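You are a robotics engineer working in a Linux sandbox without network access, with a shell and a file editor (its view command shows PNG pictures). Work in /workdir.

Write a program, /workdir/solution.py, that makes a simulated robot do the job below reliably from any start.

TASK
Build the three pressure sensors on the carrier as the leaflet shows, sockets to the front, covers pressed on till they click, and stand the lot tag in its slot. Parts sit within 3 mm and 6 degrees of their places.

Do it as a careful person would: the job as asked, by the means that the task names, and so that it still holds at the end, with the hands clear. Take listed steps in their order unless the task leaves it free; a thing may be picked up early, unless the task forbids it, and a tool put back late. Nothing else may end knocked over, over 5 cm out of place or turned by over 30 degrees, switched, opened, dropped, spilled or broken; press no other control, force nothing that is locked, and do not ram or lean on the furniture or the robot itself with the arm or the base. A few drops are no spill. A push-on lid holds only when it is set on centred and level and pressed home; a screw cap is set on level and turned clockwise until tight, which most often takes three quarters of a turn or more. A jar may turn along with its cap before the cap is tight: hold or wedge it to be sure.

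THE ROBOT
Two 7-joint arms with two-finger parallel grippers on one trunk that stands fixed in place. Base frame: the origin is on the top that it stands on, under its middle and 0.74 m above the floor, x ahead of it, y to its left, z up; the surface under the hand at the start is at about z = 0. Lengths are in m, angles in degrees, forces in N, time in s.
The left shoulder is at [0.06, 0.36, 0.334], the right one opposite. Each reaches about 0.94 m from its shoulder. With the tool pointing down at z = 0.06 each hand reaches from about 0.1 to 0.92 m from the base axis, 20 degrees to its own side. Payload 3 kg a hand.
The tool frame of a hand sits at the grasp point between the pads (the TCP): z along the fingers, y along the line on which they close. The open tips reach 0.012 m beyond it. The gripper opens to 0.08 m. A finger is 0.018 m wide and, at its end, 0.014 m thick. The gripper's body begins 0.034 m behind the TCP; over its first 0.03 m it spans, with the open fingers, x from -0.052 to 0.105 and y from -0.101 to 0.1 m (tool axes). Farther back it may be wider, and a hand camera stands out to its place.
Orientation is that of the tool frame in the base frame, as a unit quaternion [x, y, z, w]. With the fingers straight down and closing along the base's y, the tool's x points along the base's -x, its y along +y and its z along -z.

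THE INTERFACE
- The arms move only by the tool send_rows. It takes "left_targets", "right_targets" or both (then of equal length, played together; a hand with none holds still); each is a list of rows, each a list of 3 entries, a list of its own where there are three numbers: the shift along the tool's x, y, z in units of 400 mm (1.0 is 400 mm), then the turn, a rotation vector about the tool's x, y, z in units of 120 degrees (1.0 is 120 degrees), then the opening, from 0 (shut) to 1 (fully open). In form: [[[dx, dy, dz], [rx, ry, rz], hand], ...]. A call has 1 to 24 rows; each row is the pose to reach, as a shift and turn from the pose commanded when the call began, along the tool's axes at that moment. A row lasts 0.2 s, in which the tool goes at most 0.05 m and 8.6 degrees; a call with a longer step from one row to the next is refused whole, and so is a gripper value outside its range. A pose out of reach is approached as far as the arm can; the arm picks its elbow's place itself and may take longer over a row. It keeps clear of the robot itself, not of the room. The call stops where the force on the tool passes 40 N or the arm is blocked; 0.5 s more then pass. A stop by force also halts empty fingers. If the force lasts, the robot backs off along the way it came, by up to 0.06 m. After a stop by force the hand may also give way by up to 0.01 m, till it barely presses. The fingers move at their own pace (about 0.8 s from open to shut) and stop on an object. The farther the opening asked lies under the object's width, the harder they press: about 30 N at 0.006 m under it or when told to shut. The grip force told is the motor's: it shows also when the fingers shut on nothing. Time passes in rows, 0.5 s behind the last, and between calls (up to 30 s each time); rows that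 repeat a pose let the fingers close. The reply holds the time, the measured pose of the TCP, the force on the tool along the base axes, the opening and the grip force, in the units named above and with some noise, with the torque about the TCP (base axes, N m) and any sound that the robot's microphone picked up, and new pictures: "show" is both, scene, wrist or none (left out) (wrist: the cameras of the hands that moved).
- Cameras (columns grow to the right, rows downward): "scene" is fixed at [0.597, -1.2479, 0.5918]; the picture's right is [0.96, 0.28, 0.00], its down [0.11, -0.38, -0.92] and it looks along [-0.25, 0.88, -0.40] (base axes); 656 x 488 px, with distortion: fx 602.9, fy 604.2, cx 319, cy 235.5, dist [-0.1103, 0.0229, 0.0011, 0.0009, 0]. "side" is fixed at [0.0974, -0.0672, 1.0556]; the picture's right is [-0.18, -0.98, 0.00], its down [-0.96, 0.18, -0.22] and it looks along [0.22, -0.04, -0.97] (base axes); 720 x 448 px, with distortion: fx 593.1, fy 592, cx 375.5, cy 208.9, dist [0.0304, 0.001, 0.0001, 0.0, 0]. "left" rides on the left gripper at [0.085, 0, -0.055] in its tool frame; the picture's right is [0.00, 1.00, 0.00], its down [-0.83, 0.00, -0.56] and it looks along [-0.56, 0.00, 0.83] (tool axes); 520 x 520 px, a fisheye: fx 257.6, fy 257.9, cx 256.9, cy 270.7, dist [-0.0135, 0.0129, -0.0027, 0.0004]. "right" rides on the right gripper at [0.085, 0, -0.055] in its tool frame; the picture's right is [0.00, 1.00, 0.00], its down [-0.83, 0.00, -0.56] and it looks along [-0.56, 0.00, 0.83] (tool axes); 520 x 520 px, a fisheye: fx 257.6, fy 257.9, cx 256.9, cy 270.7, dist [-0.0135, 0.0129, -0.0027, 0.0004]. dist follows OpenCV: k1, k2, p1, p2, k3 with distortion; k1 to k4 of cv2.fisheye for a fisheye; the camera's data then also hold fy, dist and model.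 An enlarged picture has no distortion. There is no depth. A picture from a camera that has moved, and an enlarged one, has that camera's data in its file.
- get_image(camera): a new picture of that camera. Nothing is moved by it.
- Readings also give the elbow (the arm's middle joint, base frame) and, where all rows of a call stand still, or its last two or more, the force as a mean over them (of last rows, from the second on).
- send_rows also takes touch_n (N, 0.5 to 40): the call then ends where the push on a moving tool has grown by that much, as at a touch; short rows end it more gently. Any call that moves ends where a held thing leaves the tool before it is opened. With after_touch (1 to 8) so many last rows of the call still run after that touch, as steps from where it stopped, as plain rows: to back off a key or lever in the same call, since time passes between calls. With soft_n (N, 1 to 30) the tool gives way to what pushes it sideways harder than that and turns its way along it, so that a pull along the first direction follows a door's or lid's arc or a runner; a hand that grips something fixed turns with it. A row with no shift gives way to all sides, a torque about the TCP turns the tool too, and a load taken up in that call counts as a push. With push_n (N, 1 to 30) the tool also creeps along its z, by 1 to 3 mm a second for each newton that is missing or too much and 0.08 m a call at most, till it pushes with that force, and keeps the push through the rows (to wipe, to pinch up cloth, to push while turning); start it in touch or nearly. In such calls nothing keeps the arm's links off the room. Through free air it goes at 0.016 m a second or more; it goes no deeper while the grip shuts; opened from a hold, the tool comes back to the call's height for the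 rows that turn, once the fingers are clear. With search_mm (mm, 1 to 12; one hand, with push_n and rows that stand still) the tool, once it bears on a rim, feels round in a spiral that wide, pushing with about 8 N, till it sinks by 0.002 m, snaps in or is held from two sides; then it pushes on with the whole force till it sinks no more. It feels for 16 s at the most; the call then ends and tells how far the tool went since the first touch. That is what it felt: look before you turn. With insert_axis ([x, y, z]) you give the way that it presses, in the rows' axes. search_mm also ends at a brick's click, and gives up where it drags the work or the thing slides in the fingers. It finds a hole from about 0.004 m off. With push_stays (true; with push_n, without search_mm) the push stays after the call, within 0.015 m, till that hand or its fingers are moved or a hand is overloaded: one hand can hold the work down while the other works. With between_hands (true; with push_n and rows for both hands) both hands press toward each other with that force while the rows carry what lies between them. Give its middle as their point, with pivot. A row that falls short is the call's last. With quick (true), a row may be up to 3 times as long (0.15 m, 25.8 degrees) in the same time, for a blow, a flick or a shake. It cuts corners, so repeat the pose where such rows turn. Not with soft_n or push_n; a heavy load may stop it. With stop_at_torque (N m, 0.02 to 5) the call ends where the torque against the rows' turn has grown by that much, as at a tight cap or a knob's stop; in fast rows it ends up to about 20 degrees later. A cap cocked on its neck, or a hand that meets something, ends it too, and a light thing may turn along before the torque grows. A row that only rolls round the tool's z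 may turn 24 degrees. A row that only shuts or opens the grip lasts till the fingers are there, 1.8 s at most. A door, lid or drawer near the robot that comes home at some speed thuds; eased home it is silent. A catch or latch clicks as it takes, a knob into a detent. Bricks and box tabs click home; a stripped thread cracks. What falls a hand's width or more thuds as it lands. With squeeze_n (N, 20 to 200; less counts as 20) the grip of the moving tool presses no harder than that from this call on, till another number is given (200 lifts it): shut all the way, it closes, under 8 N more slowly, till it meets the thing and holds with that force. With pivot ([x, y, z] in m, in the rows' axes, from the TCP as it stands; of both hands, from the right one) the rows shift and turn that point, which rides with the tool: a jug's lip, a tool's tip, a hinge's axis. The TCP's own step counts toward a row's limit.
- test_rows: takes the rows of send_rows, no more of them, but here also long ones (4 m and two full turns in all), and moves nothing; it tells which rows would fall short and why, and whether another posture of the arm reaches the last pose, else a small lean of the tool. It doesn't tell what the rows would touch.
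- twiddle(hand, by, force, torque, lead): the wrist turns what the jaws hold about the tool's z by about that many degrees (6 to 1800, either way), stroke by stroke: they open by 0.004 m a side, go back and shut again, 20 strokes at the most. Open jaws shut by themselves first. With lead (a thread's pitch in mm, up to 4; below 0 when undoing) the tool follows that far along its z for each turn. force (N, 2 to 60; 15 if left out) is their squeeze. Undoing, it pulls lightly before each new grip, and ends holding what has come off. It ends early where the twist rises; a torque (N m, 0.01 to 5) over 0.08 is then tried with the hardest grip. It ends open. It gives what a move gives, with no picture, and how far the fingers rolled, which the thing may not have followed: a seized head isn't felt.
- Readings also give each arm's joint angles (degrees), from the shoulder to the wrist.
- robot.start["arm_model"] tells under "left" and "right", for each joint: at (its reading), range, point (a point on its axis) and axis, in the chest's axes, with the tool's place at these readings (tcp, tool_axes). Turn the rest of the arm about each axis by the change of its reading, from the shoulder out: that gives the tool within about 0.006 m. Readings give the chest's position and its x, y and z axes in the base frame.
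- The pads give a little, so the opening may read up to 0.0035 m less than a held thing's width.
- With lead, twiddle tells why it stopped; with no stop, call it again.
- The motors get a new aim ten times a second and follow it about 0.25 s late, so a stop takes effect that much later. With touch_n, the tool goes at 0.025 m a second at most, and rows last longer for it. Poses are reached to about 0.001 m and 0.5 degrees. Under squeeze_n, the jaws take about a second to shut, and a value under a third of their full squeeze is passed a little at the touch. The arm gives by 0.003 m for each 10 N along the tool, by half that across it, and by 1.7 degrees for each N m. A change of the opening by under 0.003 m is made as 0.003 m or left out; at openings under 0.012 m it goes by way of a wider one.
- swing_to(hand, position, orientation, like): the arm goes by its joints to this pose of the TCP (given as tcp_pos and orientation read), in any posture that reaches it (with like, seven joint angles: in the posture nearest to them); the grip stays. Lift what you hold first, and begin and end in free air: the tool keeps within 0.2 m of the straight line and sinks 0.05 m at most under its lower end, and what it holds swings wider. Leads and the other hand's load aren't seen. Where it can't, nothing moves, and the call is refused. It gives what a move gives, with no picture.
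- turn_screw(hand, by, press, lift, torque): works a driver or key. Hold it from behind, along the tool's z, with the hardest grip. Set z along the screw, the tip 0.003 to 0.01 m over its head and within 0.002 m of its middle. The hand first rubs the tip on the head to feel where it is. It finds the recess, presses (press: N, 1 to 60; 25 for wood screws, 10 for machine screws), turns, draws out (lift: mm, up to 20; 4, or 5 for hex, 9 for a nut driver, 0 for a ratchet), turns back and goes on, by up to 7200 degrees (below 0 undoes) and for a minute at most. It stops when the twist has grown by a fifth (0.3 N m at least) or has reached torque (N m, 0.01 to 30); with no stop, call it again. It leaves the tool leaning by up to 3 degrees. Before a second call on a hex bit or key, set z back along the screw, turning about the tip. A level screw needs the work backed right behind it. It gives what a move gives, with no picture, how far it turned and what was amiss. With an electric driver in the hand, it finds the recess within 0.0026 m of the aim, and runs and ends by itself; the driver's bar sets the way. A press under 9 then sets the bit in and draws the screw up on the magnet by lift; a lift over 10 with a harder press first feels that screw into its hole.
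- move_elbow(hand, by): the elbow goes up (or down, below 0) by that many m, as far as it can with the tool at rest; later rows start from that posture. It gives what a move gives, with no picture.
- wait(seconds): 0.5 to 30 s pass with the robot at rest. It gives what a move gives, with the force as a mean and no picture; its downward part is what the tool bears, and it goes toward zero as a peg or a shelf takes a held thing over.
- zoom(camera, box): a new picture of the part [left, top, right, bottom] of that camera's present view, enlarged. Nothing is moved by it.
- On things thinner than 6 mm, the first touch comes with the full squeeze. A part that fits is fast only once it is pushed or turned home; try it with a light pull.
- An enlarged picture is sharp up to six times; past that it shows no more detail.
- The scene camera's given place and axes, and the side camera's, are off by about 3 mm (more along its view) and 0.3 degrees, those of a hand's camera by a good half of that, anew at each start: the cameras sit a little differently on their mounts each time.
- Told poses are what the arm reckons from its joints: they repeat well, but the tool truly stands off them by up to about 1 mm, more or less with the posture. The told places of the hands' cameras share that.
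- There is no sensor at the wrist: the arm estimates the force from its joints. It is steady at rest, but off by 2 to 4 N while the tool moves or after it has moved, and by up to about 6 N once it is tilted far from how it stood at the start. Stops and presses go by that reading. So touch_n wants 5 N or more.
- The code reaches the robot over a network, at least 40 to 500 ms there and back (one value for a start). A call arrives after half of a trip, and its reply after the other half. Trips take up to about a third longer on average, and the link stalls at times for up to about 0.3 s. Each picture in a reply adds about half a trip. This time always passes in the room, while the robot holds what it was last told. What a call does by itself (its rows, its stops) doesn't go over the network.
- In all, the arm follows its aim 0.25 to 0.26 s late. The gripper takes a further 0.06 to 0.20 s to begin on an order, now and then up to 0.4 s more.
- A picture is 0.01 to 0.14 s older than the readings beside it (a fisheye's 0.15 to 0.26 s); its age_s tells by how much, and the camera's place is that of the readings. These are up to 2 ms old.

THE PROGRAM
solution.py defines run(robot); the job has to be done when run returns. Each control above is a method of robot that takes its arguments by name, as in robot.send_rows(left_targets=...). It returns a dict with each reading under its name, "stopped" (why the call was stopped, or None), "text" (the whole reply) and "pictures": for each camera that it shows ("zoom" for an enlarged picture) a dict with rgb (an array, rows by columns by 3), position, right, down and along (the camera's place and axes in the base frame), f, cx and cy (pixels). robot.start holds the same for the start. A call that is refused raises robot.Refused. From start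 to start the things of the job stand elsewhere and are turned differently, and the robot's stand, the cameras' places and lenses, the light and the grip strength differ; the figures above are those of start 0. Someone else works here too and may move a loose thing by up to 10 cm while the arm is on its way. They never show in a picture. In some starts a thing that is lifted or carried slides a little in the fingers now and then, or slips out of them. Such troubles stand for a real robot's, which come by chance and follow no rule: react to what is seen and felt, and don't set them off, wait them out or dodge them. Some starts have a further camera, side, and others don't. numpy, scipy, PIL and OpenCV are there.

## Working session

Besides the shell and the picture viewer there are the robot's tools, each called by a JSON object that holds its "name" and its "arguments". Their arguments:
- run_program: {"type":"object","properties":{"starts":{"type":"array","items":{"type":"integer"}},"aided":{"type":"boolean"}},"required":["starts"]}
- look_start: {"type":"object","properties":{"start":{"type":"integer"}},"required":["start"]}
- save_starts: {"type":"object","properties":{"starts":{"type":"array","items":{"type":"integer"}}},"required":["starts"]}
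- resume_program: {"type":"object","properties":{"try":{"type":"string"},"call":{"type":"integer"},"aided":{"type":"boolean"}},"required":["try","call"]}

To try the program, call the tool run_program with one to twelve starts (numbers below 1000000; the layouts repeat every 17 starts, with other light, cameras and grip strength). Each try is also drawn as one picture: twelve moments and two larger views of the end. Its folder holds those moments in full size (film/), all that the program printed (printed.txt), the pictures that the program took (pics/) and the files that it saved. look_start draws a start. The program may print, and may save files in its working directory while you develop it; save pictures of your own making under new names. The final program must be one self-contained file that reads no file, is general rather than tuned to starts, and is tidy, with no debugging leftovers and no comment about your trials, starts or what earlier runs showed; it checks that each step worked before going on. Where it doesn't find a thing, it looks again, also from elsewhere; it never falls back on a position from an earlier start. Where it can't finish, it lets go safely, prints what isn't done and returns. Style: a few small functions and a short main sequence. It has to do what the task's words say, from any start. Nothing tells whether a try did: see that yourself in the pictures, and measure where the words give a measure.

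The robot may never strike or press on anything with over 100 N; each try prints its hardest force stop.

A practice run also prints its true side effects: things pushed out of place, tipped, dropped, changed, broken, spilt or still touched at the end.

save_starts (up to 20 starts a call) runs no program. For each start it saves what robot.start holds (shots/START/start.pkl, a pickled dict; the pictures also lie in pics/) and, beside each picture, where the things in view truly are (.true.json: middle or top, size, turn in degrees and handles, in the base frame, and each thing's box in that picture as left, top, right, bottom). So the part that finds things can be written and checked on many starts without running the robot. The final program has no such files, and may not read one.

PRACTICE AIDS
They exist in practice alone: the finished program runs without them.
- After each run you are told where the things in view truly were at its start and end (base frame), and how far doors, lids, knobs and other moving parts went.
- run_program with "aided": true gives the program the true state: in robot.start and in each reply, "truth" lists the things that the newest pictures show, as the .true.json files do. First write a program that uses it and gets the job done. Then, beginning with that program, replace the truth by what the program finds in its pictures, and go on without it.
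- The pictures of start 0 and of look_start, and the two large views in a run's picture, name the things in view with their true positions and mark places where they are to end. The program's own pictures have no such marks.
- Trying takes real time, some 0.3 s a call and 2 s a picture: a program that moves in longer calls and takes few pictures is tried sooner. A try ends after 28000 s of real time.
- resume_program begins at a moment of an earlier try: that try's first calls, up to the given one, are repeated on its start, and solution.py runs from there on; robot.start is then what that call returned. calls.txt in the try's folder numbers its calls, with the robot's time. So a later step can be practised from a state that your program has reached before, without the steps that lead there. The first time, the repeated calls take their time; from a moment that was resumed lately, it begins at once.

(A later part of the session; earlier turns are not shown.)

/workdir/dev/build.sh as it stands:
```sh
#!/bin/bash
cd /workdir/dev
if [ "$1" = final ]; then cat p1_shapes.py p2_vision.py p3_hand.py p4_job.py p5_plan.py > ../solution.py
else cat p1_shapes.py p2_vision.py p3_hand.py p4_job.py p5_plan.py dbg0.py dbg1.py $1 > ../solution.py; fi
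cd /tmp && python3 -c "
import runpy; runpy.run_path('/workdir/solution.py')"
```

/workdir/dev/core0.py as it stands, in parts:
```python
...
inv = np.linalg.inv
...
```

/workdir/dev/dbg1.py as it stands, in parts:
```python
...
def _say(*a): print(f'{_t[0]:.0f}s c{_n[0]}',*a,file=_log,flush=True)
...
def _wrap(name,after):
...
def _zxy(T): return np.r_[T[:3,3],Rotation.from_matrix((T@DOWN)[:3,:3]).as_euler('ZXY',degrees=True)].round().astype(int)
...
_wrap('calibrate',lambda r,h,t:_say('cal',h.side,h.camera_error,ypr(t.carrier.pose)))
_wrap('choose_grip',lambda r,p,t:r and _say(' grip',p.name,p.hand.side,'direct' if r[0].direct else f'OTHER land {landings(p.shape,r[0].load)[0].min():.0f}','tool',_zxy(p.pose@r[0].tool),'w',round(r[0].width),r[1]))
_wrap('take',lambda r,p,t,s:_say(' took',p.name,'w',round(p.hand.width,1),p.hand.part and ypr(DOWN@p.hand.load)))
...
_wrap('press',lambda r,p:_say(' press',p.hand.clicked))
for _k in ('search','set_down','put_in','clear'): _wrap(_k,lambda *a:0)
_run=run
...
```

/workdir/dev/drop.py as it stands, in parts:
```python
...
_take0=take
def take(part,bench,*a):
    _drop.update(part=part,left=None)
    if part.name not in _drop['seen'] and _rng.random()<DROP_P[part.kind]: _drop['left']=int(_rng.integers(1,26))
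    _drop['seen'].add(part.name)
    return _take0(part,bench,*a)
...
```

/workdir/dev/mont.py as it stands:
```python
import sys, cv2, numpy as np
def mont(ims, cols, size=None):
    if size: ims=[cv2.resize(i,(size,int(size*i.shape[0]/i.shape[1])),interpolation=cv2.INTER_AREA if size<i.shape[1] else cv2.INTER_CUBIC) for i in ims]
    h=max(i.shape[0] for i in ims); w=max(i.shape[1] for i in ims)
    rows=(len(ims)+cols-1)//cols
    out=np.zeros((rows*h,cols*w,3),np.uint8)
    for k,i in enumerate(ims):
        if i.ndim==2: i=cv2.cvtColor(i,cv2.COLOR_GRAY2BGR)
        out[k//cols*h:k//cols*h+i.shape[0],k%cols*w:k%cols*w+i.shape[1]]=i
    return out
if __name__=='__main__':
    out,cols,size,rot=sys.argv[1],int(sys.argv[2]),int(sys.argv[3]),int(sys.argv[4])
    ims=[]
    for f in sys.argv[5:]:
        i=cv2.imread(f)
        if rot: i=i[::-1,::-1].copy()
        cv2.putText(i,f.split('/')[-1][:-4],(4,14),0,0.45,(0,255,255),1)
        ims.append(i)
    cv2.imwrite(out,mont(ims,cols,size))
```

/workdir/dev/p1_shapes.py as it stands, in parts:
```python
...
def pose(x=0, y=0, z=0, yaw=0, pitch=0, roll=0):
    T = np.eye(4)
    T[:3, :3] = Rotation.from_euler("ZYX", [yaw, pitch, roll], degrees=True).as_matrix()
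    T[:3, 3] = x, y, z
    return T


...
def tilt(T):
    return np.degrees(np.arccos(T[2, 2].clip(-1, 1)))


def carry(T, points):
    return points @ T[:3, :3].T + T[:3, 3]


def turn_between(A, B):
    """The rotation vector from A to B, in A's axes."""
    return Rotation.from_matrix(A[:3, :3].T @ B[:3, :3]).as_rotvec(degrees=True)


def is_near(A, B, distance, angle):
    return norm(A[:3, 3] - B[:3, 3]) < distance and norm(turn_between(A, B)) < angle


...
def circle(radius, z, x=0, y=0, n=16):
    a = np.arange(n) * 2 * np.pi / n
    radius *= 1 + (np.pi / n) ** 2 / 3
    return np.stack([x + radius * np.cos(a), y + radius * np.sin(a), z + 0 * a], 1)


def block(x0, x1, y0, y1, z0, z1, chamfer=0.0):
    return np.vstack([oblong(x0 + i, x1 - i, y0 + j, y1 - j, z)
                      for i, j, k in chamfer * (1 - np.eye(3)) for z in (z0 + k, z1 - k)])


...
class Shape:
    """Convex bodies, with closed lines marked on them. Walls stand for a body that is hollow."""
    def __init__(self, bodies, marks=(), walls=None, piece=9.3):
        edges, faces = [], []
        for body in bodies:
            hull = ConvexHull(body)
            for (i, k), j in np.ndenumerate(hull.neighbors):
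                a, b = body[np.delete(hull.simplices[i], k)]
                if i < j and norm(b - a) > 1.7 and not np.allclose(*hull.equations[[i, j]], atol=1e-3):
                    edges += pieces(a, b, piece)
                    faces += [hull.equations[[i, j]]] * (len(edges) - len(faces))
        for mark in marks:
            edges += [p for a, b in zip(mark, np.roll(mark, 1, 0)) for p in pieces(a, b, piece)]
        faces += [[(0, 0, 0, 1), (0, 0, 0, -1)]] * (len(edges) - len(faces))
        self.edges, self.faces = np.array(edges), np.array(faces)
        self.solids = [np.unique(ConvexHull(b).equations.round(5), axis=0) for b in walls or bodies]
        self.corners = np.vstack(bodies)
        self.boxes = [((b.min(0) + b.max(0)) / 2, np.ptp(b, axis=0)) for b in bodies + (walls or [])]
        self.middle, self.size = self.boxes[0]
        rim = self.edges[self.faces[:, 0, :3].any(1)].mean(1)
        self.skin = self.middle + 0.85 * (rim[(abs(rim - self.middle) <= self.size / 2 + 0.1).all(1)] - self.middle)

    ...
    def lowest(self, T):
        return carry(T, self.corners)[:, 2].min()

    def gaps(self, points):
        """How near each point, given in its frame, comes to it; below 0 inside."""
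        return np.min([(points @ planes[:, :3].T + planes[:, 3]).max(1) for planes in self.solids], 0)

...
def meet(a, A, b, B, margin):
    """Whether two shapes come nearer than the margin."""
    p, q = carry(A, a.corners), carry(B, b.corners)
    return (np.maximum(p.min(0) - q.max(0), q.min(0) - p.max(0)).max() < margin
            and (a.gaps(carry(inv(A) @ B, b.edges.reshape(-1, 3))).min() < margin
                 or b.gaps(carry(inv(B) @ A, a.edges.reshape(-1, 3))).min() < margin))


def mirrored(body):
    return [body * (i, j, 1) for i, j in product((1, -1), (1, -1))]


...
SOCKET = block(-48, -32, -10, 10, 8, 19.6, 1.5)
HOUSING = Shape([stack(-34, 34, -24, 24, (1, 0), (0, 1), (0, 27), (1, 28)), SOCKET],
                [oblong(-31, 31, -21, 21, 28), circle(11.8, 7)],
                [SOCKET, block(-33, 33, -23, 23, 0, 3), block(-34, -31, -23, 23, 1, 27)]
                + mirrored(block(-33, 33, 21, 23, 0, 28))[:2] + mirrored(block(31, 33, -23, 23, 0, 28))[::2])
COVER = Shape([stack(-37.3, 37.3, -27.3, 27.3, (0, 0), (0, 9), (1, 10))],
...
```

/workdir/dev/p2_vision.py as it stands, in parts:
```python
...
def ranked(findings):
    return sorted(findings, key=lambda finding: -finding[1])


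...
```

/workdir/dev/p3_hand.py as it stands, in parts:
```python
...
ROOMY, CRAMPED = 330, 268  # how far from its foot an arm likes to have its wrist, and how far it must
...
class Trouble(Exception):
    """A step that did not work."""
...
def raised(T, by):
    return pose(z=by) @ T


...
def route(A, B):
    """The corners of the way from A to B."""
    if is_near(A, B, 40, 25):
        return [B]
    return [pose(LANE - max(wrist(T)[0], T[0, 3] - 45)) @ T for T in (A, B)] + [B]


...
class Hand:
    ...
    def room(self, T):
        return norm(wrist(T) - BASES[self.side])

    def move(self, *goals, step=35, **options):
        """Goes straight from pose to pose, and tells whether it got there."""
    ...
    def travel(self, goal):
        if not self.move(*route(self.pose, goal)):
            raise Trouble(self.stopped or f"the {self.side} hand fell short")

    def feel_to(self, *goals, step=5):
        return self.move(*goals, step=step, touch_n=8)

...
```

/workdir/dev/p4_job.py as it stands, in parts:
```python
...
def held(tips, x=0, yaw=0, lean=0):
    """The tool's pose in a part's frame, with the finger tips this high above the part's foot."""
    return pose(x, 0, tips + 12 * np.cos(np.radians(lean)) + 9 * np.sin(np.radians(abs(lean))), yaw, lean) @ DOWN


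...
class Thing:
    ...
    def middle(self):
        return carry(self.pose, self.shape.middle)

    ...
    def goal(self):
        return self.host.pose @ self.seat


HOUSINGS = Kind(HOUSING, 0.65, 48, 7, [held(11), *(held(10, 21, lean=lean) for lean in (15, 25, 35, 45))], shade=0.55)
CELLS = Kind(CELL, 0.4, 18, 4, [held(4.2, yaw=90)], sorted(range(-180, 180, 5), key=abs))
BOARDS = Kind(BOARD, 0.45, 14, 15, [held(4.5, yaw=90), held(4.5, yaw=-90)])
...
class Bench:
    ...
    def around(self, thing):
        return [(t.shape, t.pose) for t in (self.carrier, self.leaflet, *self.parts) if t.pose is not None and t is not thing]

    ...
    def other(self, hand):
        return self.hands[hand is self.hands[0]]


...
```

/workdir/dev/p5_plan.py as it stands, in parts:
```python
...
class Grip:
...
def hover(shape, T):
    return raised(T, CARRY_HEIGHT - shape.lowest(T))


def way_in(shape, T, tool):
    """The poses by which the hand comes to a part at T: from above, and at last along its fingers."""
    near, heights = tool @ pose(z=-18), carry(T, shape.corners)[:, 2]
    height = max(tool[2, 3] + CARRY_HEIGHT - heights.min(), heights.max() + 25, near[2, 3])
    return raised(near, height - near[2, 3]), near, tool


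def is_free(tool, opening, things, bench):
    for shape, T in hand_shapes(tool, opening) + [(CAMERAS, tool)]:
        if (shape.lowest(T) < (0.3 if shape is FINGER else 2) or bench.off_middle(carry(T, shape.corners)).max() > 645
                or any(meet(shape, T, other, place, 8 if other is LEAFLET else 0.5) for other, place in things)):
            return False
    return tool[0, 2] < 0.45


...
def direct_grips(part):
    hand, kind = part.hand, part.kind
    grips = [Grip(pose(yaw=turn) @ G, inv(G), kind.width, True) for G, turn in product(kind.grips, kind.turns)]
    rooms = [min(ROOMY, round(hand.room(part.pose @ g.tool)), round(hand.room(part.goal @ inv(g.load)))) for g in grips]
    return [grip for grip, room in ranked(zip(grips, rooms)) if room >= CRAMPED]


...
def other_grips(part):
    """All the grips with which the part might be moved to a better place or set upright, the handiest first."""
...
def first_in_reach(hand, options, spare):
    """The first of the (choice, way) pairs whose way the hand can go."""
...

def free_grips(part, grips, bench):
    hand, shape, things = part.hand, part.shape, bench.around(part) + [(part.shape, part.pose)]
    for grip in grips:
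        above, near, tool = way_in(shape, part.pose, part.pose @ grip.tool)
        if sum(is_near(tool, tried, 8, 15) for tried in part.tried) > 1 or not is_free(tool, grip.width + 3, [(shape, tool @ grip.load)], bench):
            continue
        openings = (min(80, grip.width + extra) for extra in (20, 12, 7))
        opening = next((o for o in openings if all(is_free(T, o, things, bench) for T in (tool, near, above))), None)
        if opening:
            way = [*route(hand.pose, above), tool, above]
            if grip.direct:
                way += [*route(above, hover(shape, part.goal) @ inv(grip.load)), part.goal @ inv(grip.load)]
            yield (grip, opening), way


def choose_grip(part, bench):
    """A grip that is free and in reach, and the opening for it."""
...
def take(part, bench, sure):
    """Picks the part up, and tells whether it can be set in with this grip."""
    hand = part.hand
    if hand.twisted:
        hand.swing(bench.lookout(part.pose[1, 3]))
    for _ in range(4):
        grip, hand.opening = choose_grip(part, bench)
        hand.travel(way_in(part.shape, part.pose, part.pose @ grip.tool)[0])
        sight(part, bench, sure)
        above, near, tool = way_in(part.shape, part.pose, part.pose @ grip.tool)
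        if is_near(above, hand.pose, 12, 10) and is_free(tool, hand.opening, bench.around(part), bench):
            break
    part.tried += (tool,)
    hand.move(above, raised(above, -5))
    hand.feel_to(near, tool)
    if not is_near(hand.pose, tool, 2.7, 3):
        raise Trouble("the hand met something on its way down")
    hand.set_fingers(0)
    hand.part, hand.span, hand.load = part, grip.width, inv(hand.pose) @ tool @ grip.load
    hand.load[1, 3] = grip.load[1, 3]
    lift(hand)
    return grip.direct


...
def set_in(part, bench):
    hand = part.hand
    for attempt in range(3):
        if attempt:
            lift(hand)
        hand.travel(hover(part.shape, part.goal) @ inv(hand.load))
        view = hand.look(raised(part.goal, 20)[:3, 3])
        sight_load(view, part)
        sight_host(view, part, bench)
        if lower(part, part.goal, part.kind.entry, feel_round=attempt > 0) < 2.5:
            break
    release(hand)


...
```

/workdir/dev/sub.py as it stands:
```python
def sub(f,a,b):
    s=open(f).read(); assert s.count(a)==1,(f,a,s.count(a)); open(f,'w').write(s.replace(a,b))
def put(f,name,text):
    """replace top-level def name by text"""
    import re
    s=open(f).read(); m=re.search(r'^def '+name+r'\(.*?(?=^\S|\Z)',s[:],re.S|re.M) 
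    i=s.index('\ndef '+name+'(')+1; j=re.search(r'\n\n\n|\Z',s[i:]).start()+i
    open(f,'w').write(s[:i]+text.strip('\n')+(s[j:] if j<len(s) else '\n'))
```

View /workdir/v/a.png

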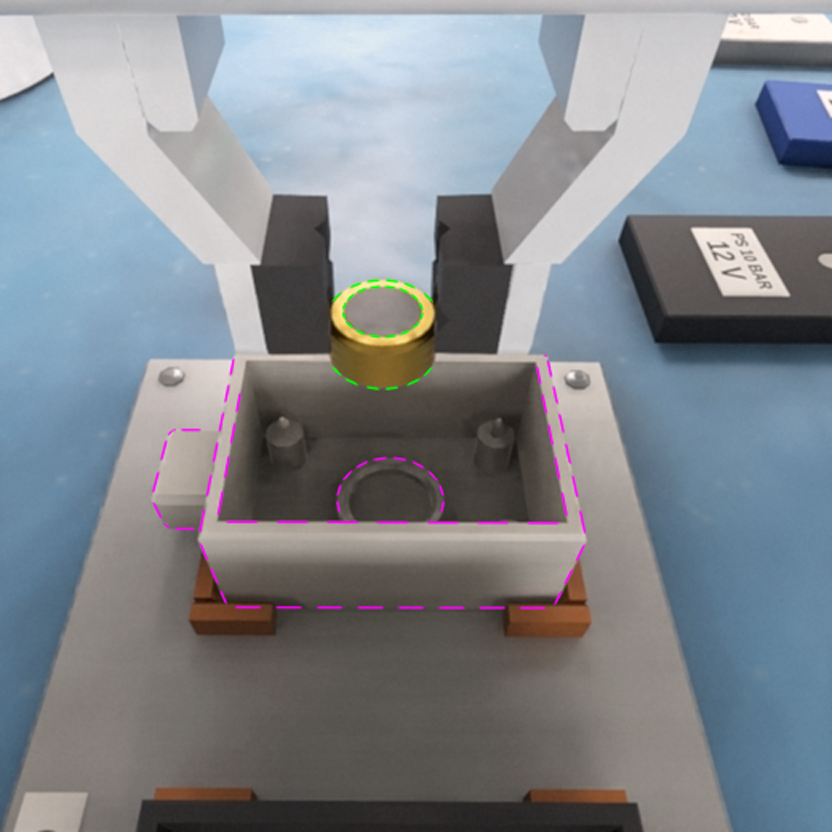

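```bash
cd /workdir/dev; python3 - <<'E'
from sub import *
f='p1_shapes.py'
sub(f,'''mirrored(block(31, 33, -23, 23, 0, 28))[::2])''','''mirrored(block(31, 33, -23, 23, 0, 28))[::2] + mirrored(POST))''')
sub(f,'''HOUSING = Shape(''','''POST = np.vstack([circle(radius, z, 23.65, 13.75, n=6) for radius, z in ((3.7, 3), (3.7, 13), (0.7, 17))])
HOUSING = Shape(''')
sub(f,'''        self.boxes =''','''        self.points = np.vstack([self.edges.reshape(-1, 3), *(walls or [])])
        self.boxes =''')
sub(f,'''(a.gaps(carry(inv(A) @ B, b.edges.reshape(-1, 3))).min() < margin
                 or b.gaps(carry(inv(B) @ A, a.edges.reshape(-1, 3))).min() < margin))''','''min(a.gaps(carry(inv(A) @ B, b.points)).min(), b.gaps(carry(inv(B) @ A, a.points)).min()) < margin)''')
f='p4_job.py'
sub(f,'sorted(range(-180, 180, 5), key=abs)','range(-180, 180, 5)')
f='p5_plan.py'
sub(f,'''    grips = [Grip(pose(yaw=turn) @ G, inv(G), kind.width, True) for G, turn in product(kind.grips, kind.turns)]
''','''    turns = sorted((pose(yaw=turn) for turn in kind.turns), key=lambda turn: norm(turn_between(part.pose @ turn, part.goal)))
    grips = [Grip(turn @ G, inv(G), kind.width, True) for G, turn in product(kind.grips, turns)]
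''')
put(f,'free_grips','''
def free_grips(part, grips, bench):
    hand, shape, things = part.hand, part.shape, bench.around(part)
    for grip in grips:
        above, near, tool = way_in(shape, part.pose, part.pose @ grip.tool)
        if (sum(is_near(tool, tried, 8, 15) for tried in part.tried) > 1
                or not is_free(tool, grip.width + 3, things + [(shape, tool @ grip.load)], bench)):
            continue
        for opening in np.minimum(80, grip.width + np.array([20, 12, 7])):
            if all(is_free(T, opening, things + [(shape, part.pose)], bench) for T in (tool, near, above)):
                way = [*route(hand.pose, above), tool, above]
                if grip.direct:
                    way += [*route(above, hover(shape, part.goal) @ inv(grip.load)), part.goal @ inv(grip.load)]
                yield (grip, opening), way
                break
''')
put(f,'choose_grip','''
def lies_by_seat(part):
    return norm(part.pose[:3, 3] - part.goal[:3, 3]) < 15 and tilt(part.pose) < 45


def choose_grip(part, bench):
    """A grip that is free and in reach, and the opening for it."""
    choice = first_in_reach(part.hand, free_grips(part, direct_grips(part), bench), 6)
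    if choice or (part.kind is CELLS and lies_by_seat(part) and len(part.tried) < 8):
        return choice
    return first_in_reach(part.hand, free_grips(part, other_grips(part), bench), 3)


def free_slides(part, bench):
    """Where the shut fingers could start and end to slide the part into its seat or into the open."""
    hand, shape, things = part.hand, part.shape, bench.around(part)
    top = np.append(part.middle[:2], carry(part.pose, shape.corners)[:, 2].max())
    shifts = [(shift, sum(not meet(shape, pose(*shift) @ part.pose, *thing, margin) for thing in things for margin in (-2, 5, 15, 25)))
              for shift in circle(30, 0, n=12)]
    shifts = [shift for shift, _ in ranked(shifts)[:4]]
    if lies_by_seat(part):
        shifts.insert(0, (carry(part.goal, shape.middle) - part.middle) * (1.1, 1.1, 0))
    for shift, yaw in product(shifts, (90, 0, 45, -45)):
        start, end = (pose(*top + way, yaw) @ held(0) for way in (0, shift))
        if all(is_free(T, 0, things, bench) and hand.room(T) > CRAMPED for T in (start, end)):
            yield (start, shift), [*route(hand.pose, raised(start, 60)), start, end]
''')
sub(f,'''        grip, hand.opening = choose_grip(part, bench)
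''','''        choice = choose_grip(part, bench)
        if not choice:
            slide(part, bench)
            raise Trouble("there was no room to grip it")
        grip, hand.opening = choice
''')
sub(f,'''        raise Trouble("the hand met something on its way down")''','''        part.tried += (tool,)
        raise Trouble("the hand met something on its way down")''')
sub(f,'''def take(part''','''def slide(part, bench):
    """Slides the part a little way with the finger tips. Out of this hand's reach, it is left to the other."""
    hand = part.hand
    choice = first_in_reach(hand, free_slides(part, bench), 3)
    if not choice:
        part.hand = bench.other(hand)
        return
    (start, shift), hand.opening = choice, 0
    part.tried += (start,)
    hand.travel(raised(start, 60))
    if hand.feel_to(raised(start, 6)):
        hand.feel_to(raised(start, part.shape.lowest(part.pose) + 13 - start[2, 3]), step=2)
        hand.move(pose(*shift) @ hand.pose, step=2, push_n=6)


def take(part''')
sub(f,'''part.kind.entry, feel_round=attempt > 0)''','''part.kind.entry, feel_round=True)''')
f='dbg1.py'
sub(f,"for _k in (","_wrap('slide',lambda r,p,b:_say('  ! SLIDE',p.hand.side,_zxy(p.hand.pose)))\nfor _k in (")
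E
cat > resume.py <<'E'
E
./build.sh drop.py
```

```text
(no output)
```

{"name": "run_program", "arguments": {"starts": [0,1,2], "aided": true}}

```text
start 0: the program ran to its end; ended at 1161 s after 750 calls; force stops 0; side effects: none; picture: runs/027_start0/film.png
truly, at the start (base frame, m): lot tag middle [0.478, -0.402, 0.027], turned -89.0 degrees; white sensor housing middle [0.271, 0.202, 0.014], turned -97.0 degrees; pressure cell middle [0.329, -0.336, 0.01], turned -89.0 degrees; red sensor board middle [0.413, -0.478, 0.02], turned -89.0 degrees; black sensor housing middle [0.161, 0.237, 0.014], turned -118.0 degrees; pressure cell middle [0.33, -0.406, 0.01], turned -89.0 degrees; green sensor board middle [0.409, -0.33, 0.02], turned -89.0 degrees; blue sensor housing middle [0.149, 0.034, 0.014], turned -105.0 degrees; pressure cell middle [0.332, -0.476, 0.01], turned -89.0 degrees; yellow sensor board middle [0.411, -0.404, 0.02], turned -89.0 degrees; white sensor cover middle [0.404, 0.28, 0.005], turned -90.0 degrees; black sensor cover middle [0.306, 0.088, 0.005], turned -89.0 degrees; blue sensor cover middle [0.388, 0.182, 0.005], turned -92.0 degrees; leaflet middle [0.638, -0.168, 0.133], turned -89.0 degrees; sensor parts holder middle [0.388, -0.404, 0.008], turned -89.0 degrees
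truly, at the end (base frame, m): lot tag middle [0.285, -0.254, 0.029], turned 0.0 degrees; white sensor housing middle [0.278, -0.015, 0.022], turned -90.0 degrees; pressure cell middle [0.285, -0.105, 0.016], turned -94.0 degrees; red sensor board middle [0.286, -0.015, 0.028], turned -90.0 degrees; black sensor housing middle [0.278, -0.104, 0.022], turned -90.0 degrees; pressure cell middle [0.285, -0.015, 0.016], turned -88.0 degrees; green sensor board middle [0.285, -0.104, 0.028], turned -90.0 degrees; blue sensor housing middle [0.278, -0.195, 0.022], turned -90.0 degrees; pressure cell middle [0.285, -0.194, 0.016], turned -86.0 degrees; yellow sensor board middle [0.285, -0.194, 0.028], turned -90.0 degrees; white sensor cover middle [0.285, -0.015, 0.034], turned -90.0 degrees; black sensor cover middle [0.285, -0.104, 0.034], turned -90.0 degrees; blue sensor cover middle [0.285, -0.195, 0.034], turned -90.0 degrees; sensor parts holder middle [0.388, -0.401, 0.008], turned -88.0 degrees
blue housing: it is not between the fingers
cell of the black housing: it is not between the fingers
cell of the black housing: it is not between the fingers
cell of the black housing: it is not where it was seen
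cell of the blue housing: it is not between the fingers
red board: it is not between the fingers
green board: it is not between the fingers
yellow board: it is not between the fingers
black cover: the hand met something on its way down
black cover: the hand met something on its way down
black cover: the hand met something on its way down
black cover: the hand met something on its way down
black cover: the hand met something on its way down
blue cover: it is not between the fingers
lot tag: it is not where it was seen

start 1: the program ran to its end; ended at 884 s after 524 calls; force stops 0; side effects: none; picture: runs/027_start1/film.png
truly, at the start (base frame, m): lot tag middle [0.419, -0.268, 0.027], turned -87.0 degrees; white sensor housing middle [0.271, 0.34, 0.014], turned -99.0 degrees; pressure cell middle [0.268, -0.207, 0.01], turned -87.0 degrees; red sensor board middle [0.357, -0.346, 0.02], turned -87.0 degrees; black sensor housing middle [0.209, 0.456, 0.014], turned -56.0 degrees; pressure cell middle [0.272, -0.277, 0.01], turned -87.0 degrees; green sensor board middle [0.348, -0.199, 0.02], turned -87.0 degrees; blue sensor housing middle [0.193, 0.242, 0.014], turned -70.0 degrees; pressure cell middle [0.276, -0.347, 0.01], turned -87.0 degrees; yellow sensor board middle [0.353, -0.272, 0.02], turned -87.0 degrees; white sensor cover middle [0.446, 0.443, 0.005], turned -71.0 degrees; black sensor cover middle [0.375, 0.249, 0.005], turned -57.0 degrees; blue sensor cover middle [0.384, 0.349, 0.005], turned -87.0 degrees; leaflet middle [0.571, 0.155, 0.133], turned -94.0 degrees; sensor parts holder middle [0.33, -0.274, 0.008], turned -87.0 degrees
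truly, at the end (base frame, m): lot tag middle [0.285, -0.105, 0.029], turned 0.0 degrees; white sensor housing middle [0.278, 0.135, 0.022], turned -90.0 degrees; pressure cell middle [0.285, 0.045, 0.016], turned -87.0 degrees; red sensor board middle [0.286, 0.135, 0.028], turned -90.0 degrees; black sensor housing middle [0.278, 0.045, 0.022], turned -90.0 degrees; pressure cell middle [0.285, -0.045, 0.016], turned -75.0 degrees; green sensor board middle [0.285, 0.046, 0.028], turned -90.0 degrees; blue sensor housing middle [0.278, -0.045, 0.022], turned -90.0 degrees; pressure cell middle [0.285, 0.135, 0.016], turned -85.0 degrees; yellow sensor board middle [0.284, -0.046, 0.028], turned 91.0 degrees; white sensor cover middle [0.285, 0.135, 0.034], turned -90.0 degrees; black sensor cover middle [0.285, 0.045, 0.034], turned -90.0 degrees; blue sensor cover middle [0.285, -0.045, 0.034], turned -90.0 degrees; sensor parts holder middle [0.329, -0.274, 0.008], turned -87.0 degrees
blue housing: it is not where it was seen
white housing: it is not between the fingers
cell of the white housing: it is not between the fingers
cell of the blue housing: it is not between the fingers
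yellow board: it is not between the fingers
lot tag: it is not where it was seen

start 2: the program ran to its end; ended at 205 s after 118 calls; force stops 0; side effects: none; picture: runs/027_start2/film.png
truly, at the start (base frame, m): lot tag middle [0.341, -0.326, 0.027], turned -89.0 degrees; white sensor housing middle [0.211, 0.295, 0.014], turned -100.0 degrees; pressure cell middle [0.192, -0.258, 0.01], turned -89.0 degrees; red sensor board middle [0.275, -0.401, 0.02], turned -89.0 degrees; black sensor housing middle [0.212, 0.382, 0.014], turned -115.0 degrees; pressure cell middle [0.193, -0.328, 0.01], turned -89.0 degrees; green sensor board middle [0.273, -0.253, 0.02], turned -89.0 degrees; blue sensor housing middle [0.201, 0.206, 0.014], turned -116.0 degrees; pressure cell middle [0.194, -0.398, 0.01], turned -89.0 degrees; yellow sensor board middle [0.274, -0.327, 0.02], turned -89.0 degrees; white sensor cover middle [0.516, 0.383, 0.005], turned -94.0 degrees; black sensor cover middle [0.407, 0.154, 0.005], turned -82.0 degrees; blue sensor cover middle [0.4, 0.257, 0.005], turned -115.0 degrees; leaflet middle [0.588, 0.029, 0.133], turned -88.0 degrees; sensor parts holder middle [0.251, -0.327, 0.008], turned -89.0 degrees
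truly, at the end (base frame, m): lot tag middle [0.341, -0.326, 0.027], turned -89.0 degrees; white sensor housing middle [0.278, 0.085, 0.022], turned -90.0 degrees; pressure cell middle [0.192, -0.258, 0.01], turned -89.0 degrees; red sensor board middle [0.275, -0.401, 0.02], turned -89.0 degrees; black sensor housing middle [0.278, -0.005, 0.022], turned -90.0 degrees; pressure cell middle [0.193, -0.328, 0.01], turned -89.0 degrees; green sensor board middle [0.273, -0.253, 0.02], turned -89.0 degrees; blue sensor housing middle [0.278, -0.095, 0.022], turned -90.0 degrees; pressure cell middle [0.194, -0.398, 0.01], turned -89.0 degrees; yellow sensor board middle [0.274, -0.327, 0.02], turned -89.0 degrees; white sensor cover middle [0.516, 0.383, 0.005], turned -94.0 degrees; black sensor cover middle [0.407, 0.154, 0.005], turned -82.0 degrees; blue sensor cover middle [0.4, 0.257, 0.005], turned -115.0 degrees; sensor parts holder middle [0.251, -0.327, 0.008], turned -89.0 degrees
blue housing: it is not between the fingers
cell of the white housing: there was no room to grip it
it found no way there; nothing moved
Not done: cell of the white housing, cell of the black housing, cell of the blue housing, red board, green board, yellow board, white cover, black cover, blue cover, lot tag
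```

```bash
cd /workdir; python3 dev/rep.py 027; tail -14 runs/027_start2/log.txt | cut -c1-200; tail -3 runs/027_start2/trace.txt | cut -c1-170; grep "yellow board" runs/027_start1/log.txt | cut -c1-200
```

```text
== 027_start0 t 1161s elbow max|y| [ -27 -426  640] c167 min z [212 124 500] c679
  
  c45 SLIP 
  c45 FELL blue hous r0/0:1.27 . . . . 
  c151 FELL cell black r90/0:0.09 r56/0:0.4 O3 O7 O8 O6 [c197 take it is not between the fingers] r54/0:0.12 r57/0:0.3 r90/0:0.08 r90/0:0.11 r114/0:0.26 r73/0:0.07 O10 O5 O15 [c264 sight it is not where it was seen] r90/0:0.09 r145/0:0.1 r10/0:0.37 . 
  c307 FELL cell blue r0/0:0.91 . 
  c352 FELL red board r98/22:0.0 r22/22:0.89 O3 . 
  c422 FELL green board r0/0:1.02 . 
  c453 FELL yellow board r0/0:0.8 . . [c507 take the hand met something on its way down] r0/0:1.19 [c528 take the hand met something on its way down] r0/0:1.11 [c549 take the hand met something on its way down] r0/0:1.18 [c570 take the hand met something on its way down] r0/0:1.05 O0 [c591 take the hand met something on its way down] r0/0:1.02 O0 . 
  c658 FELL blue cover r6/7:0.74 . [c706 sight it is not where it was seen] r13/12:0.28 r24/12:-0.0 . 
  cpu 241 wall 798
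== 027_start1 t 884s elbow max|y| [224 428 608] c105 min z [189 134 530] c78
  [c40 sight it is not where it was seen] r0/0:0.34 r0/0:1.63 O5 . . 
  c126 FELL white hous r66/0:0.03 r0/0:1.87 . O4 
  c183 FELL cell white r0/0:0.5 . O3 . O3 
  c261 FELL cell blue r109/0:-0.0 r0/0:0.56 . . . 
  c354 FELL yellow board r149/0:-0.0 r1/0:0.61 . . . . [c488 sight it is not where it was seen] r0/0:0.24 . 
  cpu 109 wall 530
== 027_start2 t 205s elbow max|y| [-14 404 649] c35 min z [232 174 540] c73
  
  c44 FELL blue hous r0/0:1.77 . . . [c116 SLIDE left [370 435 330   0   0  10]] [c116 take there was no room to grip it] 
  cpu 33 wall 133
172s c95  host [286.4  -4.7  -0.    0.    0.   -0. ] 0.93
172s c95  SEATED black housing [ 0.3  0.  -0.  -0.4 -0.2 -0.1] 0.95 | est-true [ 1.7  0.4 -0.1] yaw 0.0 tilt 0
172s c96  grip white housing left direct tool [241 289  25 -10   0  45] w 48 68
177s c99  sight white housing [218.4 293.5  -0.1  -9.7  -0.    0. ] 0.92 | est-true [ 0.5 -0.3 -0.1] yaw -10.0 tilt 0
184s c103  took white housing w 47.9 [  3.    0.  -32.2   0.  -45.2  -0.1]
188s c106  load [  3.4   0.7 -32.   -0.2 -45.   -0. ] 0.92 w 47.9 | est-true [ 1.5  0.4 -0.4] yaw 0.0 tilt 0
188s c106  host [286.4  -3.9   0.    0.1   0.   -0. ] 0.78
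194s c109  lower  -0.4 [ 0.1 -0.4 -0.4 -0.1  0.2 -0.1] tool [307  85  32   0   0  45] tilt 0 F [-1.4 -1.   0.4] True
198s c113  host [286.3  -4.5  -0.2   0.    0.   -0.1] 0.93
198s c113  SEATED white housing [ 0.1  0.2  0.  -0.1 -0.2 -0. ] 0.97 | est-true [ 1.3  0.7 -0.2] yaw 0.0 tilt 0
204s c116   ! SLIDE left [370 435 330   0   0  10]
204s c116   ! take there was no room to grip it
204s c116  took cell of the white housing w 55.1 None
205s c117 cpu 33 wall 133
203s c115 swin l [370 436 330   0  10   0] wr 354 elbow [-51 335 640] side 0 [-12 -35   0 151  -2  74 -12] [-1.  1.  1.] 
204s c116 send l [370 435 330   0  10   0] wr 354 elbow [-51 335 640] side 0 [-12 -35   0 151  -2  74 -12] [-1.  0.  1.] 
205s c117 send l [370 435 330   0  10   0] wr 354 elbow [-51 335 640] side 0 [-12 -35   0 151  -2  74 -12] [-1.  0.  0.] 
18s c15  survey yellow board [ 350.8 -274.9   13.     3.1    0.     0. ] | est-true [-2.2 -2.9 -0.1] yaw 3.0 tilt 0
592s c346  grip yellow board right direct tool [ 351 -275   30   93    0    0] w 14 34
598s c349  sight yellow board [ 352.7 -273.6   12.9    3.6    0.     0. ] 0.62 | est-true [-0.3 -1.6 -0.3] yaw 3.0 tilt 0
605s c353  took yellow board w 13.1 [ -0.1   0.  -16.8 -89.7   0.1   0.2]
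607s c354     FELL yellow board [395. -45.  73.]
627s c369  recog yellow board [395. -45.   9.] [ 407.2  -80.8   15.5  -94.3   -6.8 -149.9] tilt 149 M -0.0 | est-true [14.6 45.3  2.6] yaw 1.0 tilt 0
645s c377  recog yellow board [ 396. -128.    6.] [ 396.  -128.5    0.4 -178.3   -0.7    0.2] tilt 1 M 0.61 | est-true [ 0.1 -1.5  0.3] yaw 1.0 tilt 0
645s c378  grip yellow board right direct tool [ 396 -128   17  -88   -1    0] w 14 34
660s c381  sight yellow board [ 396.5 -128.6    0.2 -178.9   -0.7    0.2] 0.56 | est-true [ 0.5 -1.6  0.1] yaw 1.0 tilt 0
668s c385  took yellow board w 13.1 [  0.4   0.  -15.8 -90.    0.4  -0.1]
688s c396  SEATED yellow board [-0.6 -0.6  0.4  0.2 -0.3 -0.4] 0.68 | est-true [-0.1 -0.5 -0. ] yaw 181.0 tilt 0
```

```bash
cd /workdir/runs/027_start0; awk '$2>="c151" && $2<="c300" && length($2)==4' log.txt | cut -c1-175 | head -48; grep -A3 "grip black cover" log.txt | cut -c1-150 | head -8;  grep " c507 \| c506 " trace.txt; grep -h "sight lot" log.txt ../027_start1/log.txt ../026_start10/log.txt; grep -h "grip cell" ../024_start2/log.txt | cut -c1-150; rm -f /workdir/v/a.png; python3 ../../dev/mont.py /workdir/v/a.png 4 400 0 $(ls d01[5-9]*rec0.png d02[0-2]*rec0.png| head -4) $(ls d01[89]*sight.png | head -2) $(ls d050*sight.png| head -1) $(ls ../027_start1/d037*rec0.png)
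```

```text
241s c151     FELL cell of the black housing [ 285. -105.   72.]
241s c151   ! lower it is not between the fingers
259s c166  recog cell of the black housing [ 284. -104.   10.] [ 285.3 -101.4   19.4   31.8   43.8   90. ] tilt 90 M 0.09 | est-true [ 2.7 -0.2  3.4] yaw -4.0 tilt 0
270s c174  recog cell of the black housing [ 496. -444.   10.] [ 481.1 -415.7   32.2  -93.3   -7.   -55.6] tilt 56 M 0.4 | est-true [152.8  60.4  24.7] yaw 1.0 tilt 0
279s c178  grip cell of the black housing right OTHER land 3 tool [ 491 -416   44    5    5   30] w 18 38.23131885315053
290s c181  sight cell of the black housing [ 473.  -421.    32.4  -96.7   -7.5  -58.5] 0.44 | est-true [144.8  54.9  24.7] yaw 1.0 tilt 0
290s c182  grip cell of the black housing right OTHER land 7 tool [ 482 -421   45  -25  -11   15] w 18 38.23131885315053
305s c185  sight cell of the black housing [ 477.6 -418.8   32.7  -93.6   -7.5  -63.9] 0.83 | est-true [149.6  57.2  24.7] yaw 1.0 tilt 0
305s c186  grip cell of the black housing right OTHER land 8 tool [ 489 -419   44    3    6   25] w 18 38.23131885315053
318s c189  sight cell of the black housing [ 474.7 -419.1   32.8  -98.5   -7.5  -64.8] 0.61 | est-true [146.8  56.6  24.7] yaw 1.0 tilt 0
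318s c190  grip cell of the black housing right OTHER land 6 tool [ 486 -421   41  -15    0   30] w 18 38.23131885315053
328s c193  sight cell of the black housing [ 480.9 -418.    33.3  -91.2   -8.2  -71.9] 0.87 | est-true [153.2  58.1  24.7] yaw 1.0 tilt 0
333s c197   ! take it is not between the fingers
333s c197  took cell of the black housing w 0.0 None
349s c212  recog cell of the black housing [ 492. -376.   10.] [ 491.7 -385.4    9.8 -133.7    6.1   54. ] tilt 54 M 0.12 | est-true [155.9  89.9   2.4] yaw 2.0 tilt 0
363s c220  recog cell of the black housing [ 492. -412.   10.] [ 492.  -382.8    6.9 -151.1  -55.   -17.6] tilt 57 M 0.3 | est-true [162.8  90.7  -0.6] yaw 2.0 tilt 0
375s c228  recog cell of the black housing [ 436. -412.   10.] [ 424.7 -392.1    9.1 -176.    26.9   90. ] tilt 90 M 0.08 | est-true [91.4 85.4 -0.9] yaw 2.0 tilt 0
388s c236  recog cell of the black housing [ 436. -388.   10.] [ 434.4 -390.5   14.8   84.8   28.1  -90. ] tilt 90 M 0.11 | est-true [97.  82.9  4.8] yaw 2.0 tilt 0
399s c244  recog cell of the black housing [ 392. -412.   10.] [ 423.5 -402.3   40.6   53.2   53.9 -133.9] tilt 114 M 0.26 | est-true [86.4 70.6 28.8] yaw 2.0 tilt 0
411s c252  recog cell of the black housing [ 392. -388.   10.] [ 417.5 -391.5   18.6   42.5   65.2  -46.8] tilt 73 M 0.07 | est-true [84.4 85.8  9.9] yaw 2.0 tilt 0
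411s c253  grip cell of the black housing right OTHER land 10 tool [ 500 -381   18    6   -3   15] w 18 38.23131885315053
425s c256  sight cell of the black housing [ 479.7 -371.3    6.9 -149.1  -54.4  -17.7] 0.46 | est-true [150.4 102.3  -0.6] yaw 2.0 tilt 0
425s c257  grip cell of the black housing right OTHER land 5 tool [ 490 -370   18    8   -2   25] w 18 38.23131885315053
433s c260  sight cell of the black housing [ 474.1 -372.7    7.  -147.6  -55.4  -19.3] 0.6 | est-true [144.8 100.9  -0.6] yaw 2.0 tilt 0
433s c261  grip cell of the black housing right OTHER land 15 tool [ 482 -373   19   16   11    5] w 18 30.231318853150533
442s c264   ! sight it is not where it was seen
442s c264  sight cell of the black housing [ 474.1 -372.7    7.  -147.6  -55.4  -19.3] 0.24 | est-true [144.8 100.9  -0.6] yaw 2.0 tilt 0
442s c264  took cell of the black housing w 30.8 None
457s c279  recog cell of the black housing [ 492. -380.   10.] [ 491.4 -376.8    9.   170.2   80.   -90. ] tilt 90 M 0.09 | est-true [157.6  91.7  -1. ] yaw 2.0 tilt 0
470s c287  recog cell of the black housing [ 492. -416.   10.] [ 483.  -382.3   24.  -149.9   30.5  162.8] tilt 145 M 0.1 | est-true [151.2  93.   10.3] yaw 2.0 tilt 0
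484s c295  recog cell of the black housing [288. -92.  10.] [ 287.6 -105.6   10.6  -55.8   -8.6    4. ] tilt 10 M 0.37 | est-true [ 2.  -0.2 -0.9] yaw -4.0 tilt 0
493s c298  host [ 285.4 -104.7    8.1    0.     0.1    0. ] 0.83
493s c298  SEATED cell of the black housing [ 0.1 -0.2 -0.   0.  -0.3 -0.7] 0.73 | est-true [0.5 0.2 0.1] yaw -4.0 tilt 0
493s c299  grip cell of the blue housing right direct tool [ 332 -476   22   90    0    0] w 18 38
801s c502  grip black cover left direct tool [305  87  14   1   0   0] w 55 66.6
805s c505  sight black cover [306.7  86.4   0.1   0.9   0.    0. ] 0.94 | est-true [ 0.7 -1.6  0.1] yaw 1.0 tilt 0
809s c507   ! take the hand met something on its way down
809s c507  took black cover w 66.9 None
--
824s c523  grip black cover left direct tool [295  87  14   1   0   0] w 55 66.6
837s c526  sight black cover [306.9  86.3   0.1   0.9   0.    0. ] 0.94 | est-true [ 0.9 -1.7  0.1] yaw 1.0 tilt 0
841s c528   ! take the hand met something on its way down
806s c506 send l [306  86  65   1   0   0] wr 368 elbow [156 273 634] side 14 [ 35   9  10 161 -11  11  57] [0. 1. 0.] 
809s c507 send l [307  86  21   1   0   0] wr 368 elbow [192 239 606] side 17 [ 41  19   3 158 -16   3  61] [0. 1. 1.] STOP
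1101s c706  sight lot tag [ 472.7 -396.1    6.     2.2    0.     0. ] 0.46 | est-true [-3.3 -2.1 -4. ] yaw 1.0 tilt 12
1135s c733  sight lot tag [ 479.8 -397.3   10.9 -178.7    8.7    8.9] 0.8 | est-true [ 0.6 -0.1  0.4] yaw 1.0 tilt 12
828s c488  sight lot tag [ 422.2 -278.6    0.     1.6   -0.    -0. ] 0.42 | est-true [  3.2 -10.6  -6. ] yaw 3.0 tilt 0
854s c507  sight lot tag [ 420.7 -269.     5.1    3.8    0.    -0. ] 0.77 | est-true [ 1.7 -1.  -0.9] yaw 3.0 tilt 0
668s c450  sight lot tag [ 373.9 -259.1    6.    -4.3    0.    -0. ] 0.64 | est-true [-0.1 -1.1 -0. ] yaw -4.0 tilt 0
159s c97  grip cell of the white housing [ 2.   0.  18.4  0.  48.   0. ] tool [ 198.3 -323.6   24.4   25.    48.    -0. ] 38
182s c112  grip cell of the white housing [ 0.   0.  16.2 90.  -0.   0. ] tool [ 404.1 -291.7   16.1   90.     0.1    0.2] 38
215s c133  grip cell of the black housing [ 2.   0.  18.4  0.  48.   0. ] tool [ 193.6 -257.9   24.4   35.    48.    -0. ] 38
238s c148  grip cell of the black housing [ 0.   0.  16.2 90.  -0.   0. ] tool [ 405.2 -243.8   16.3   90.3   -0.1   -0.5] 38
264s c166  grip cell of the blue housing [ 2.   0.  18.4  0.  48.   0. ] tool [ 196.2 -399.2   24.4  -25.    48.     0. ] 38
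289s c181  grip cell of the blue housing [ 0.   0.  16.2 90.  -0.   0. ] tool [ 372.2 -484.5   16.2   90.1    0.1    0. ] 38
```

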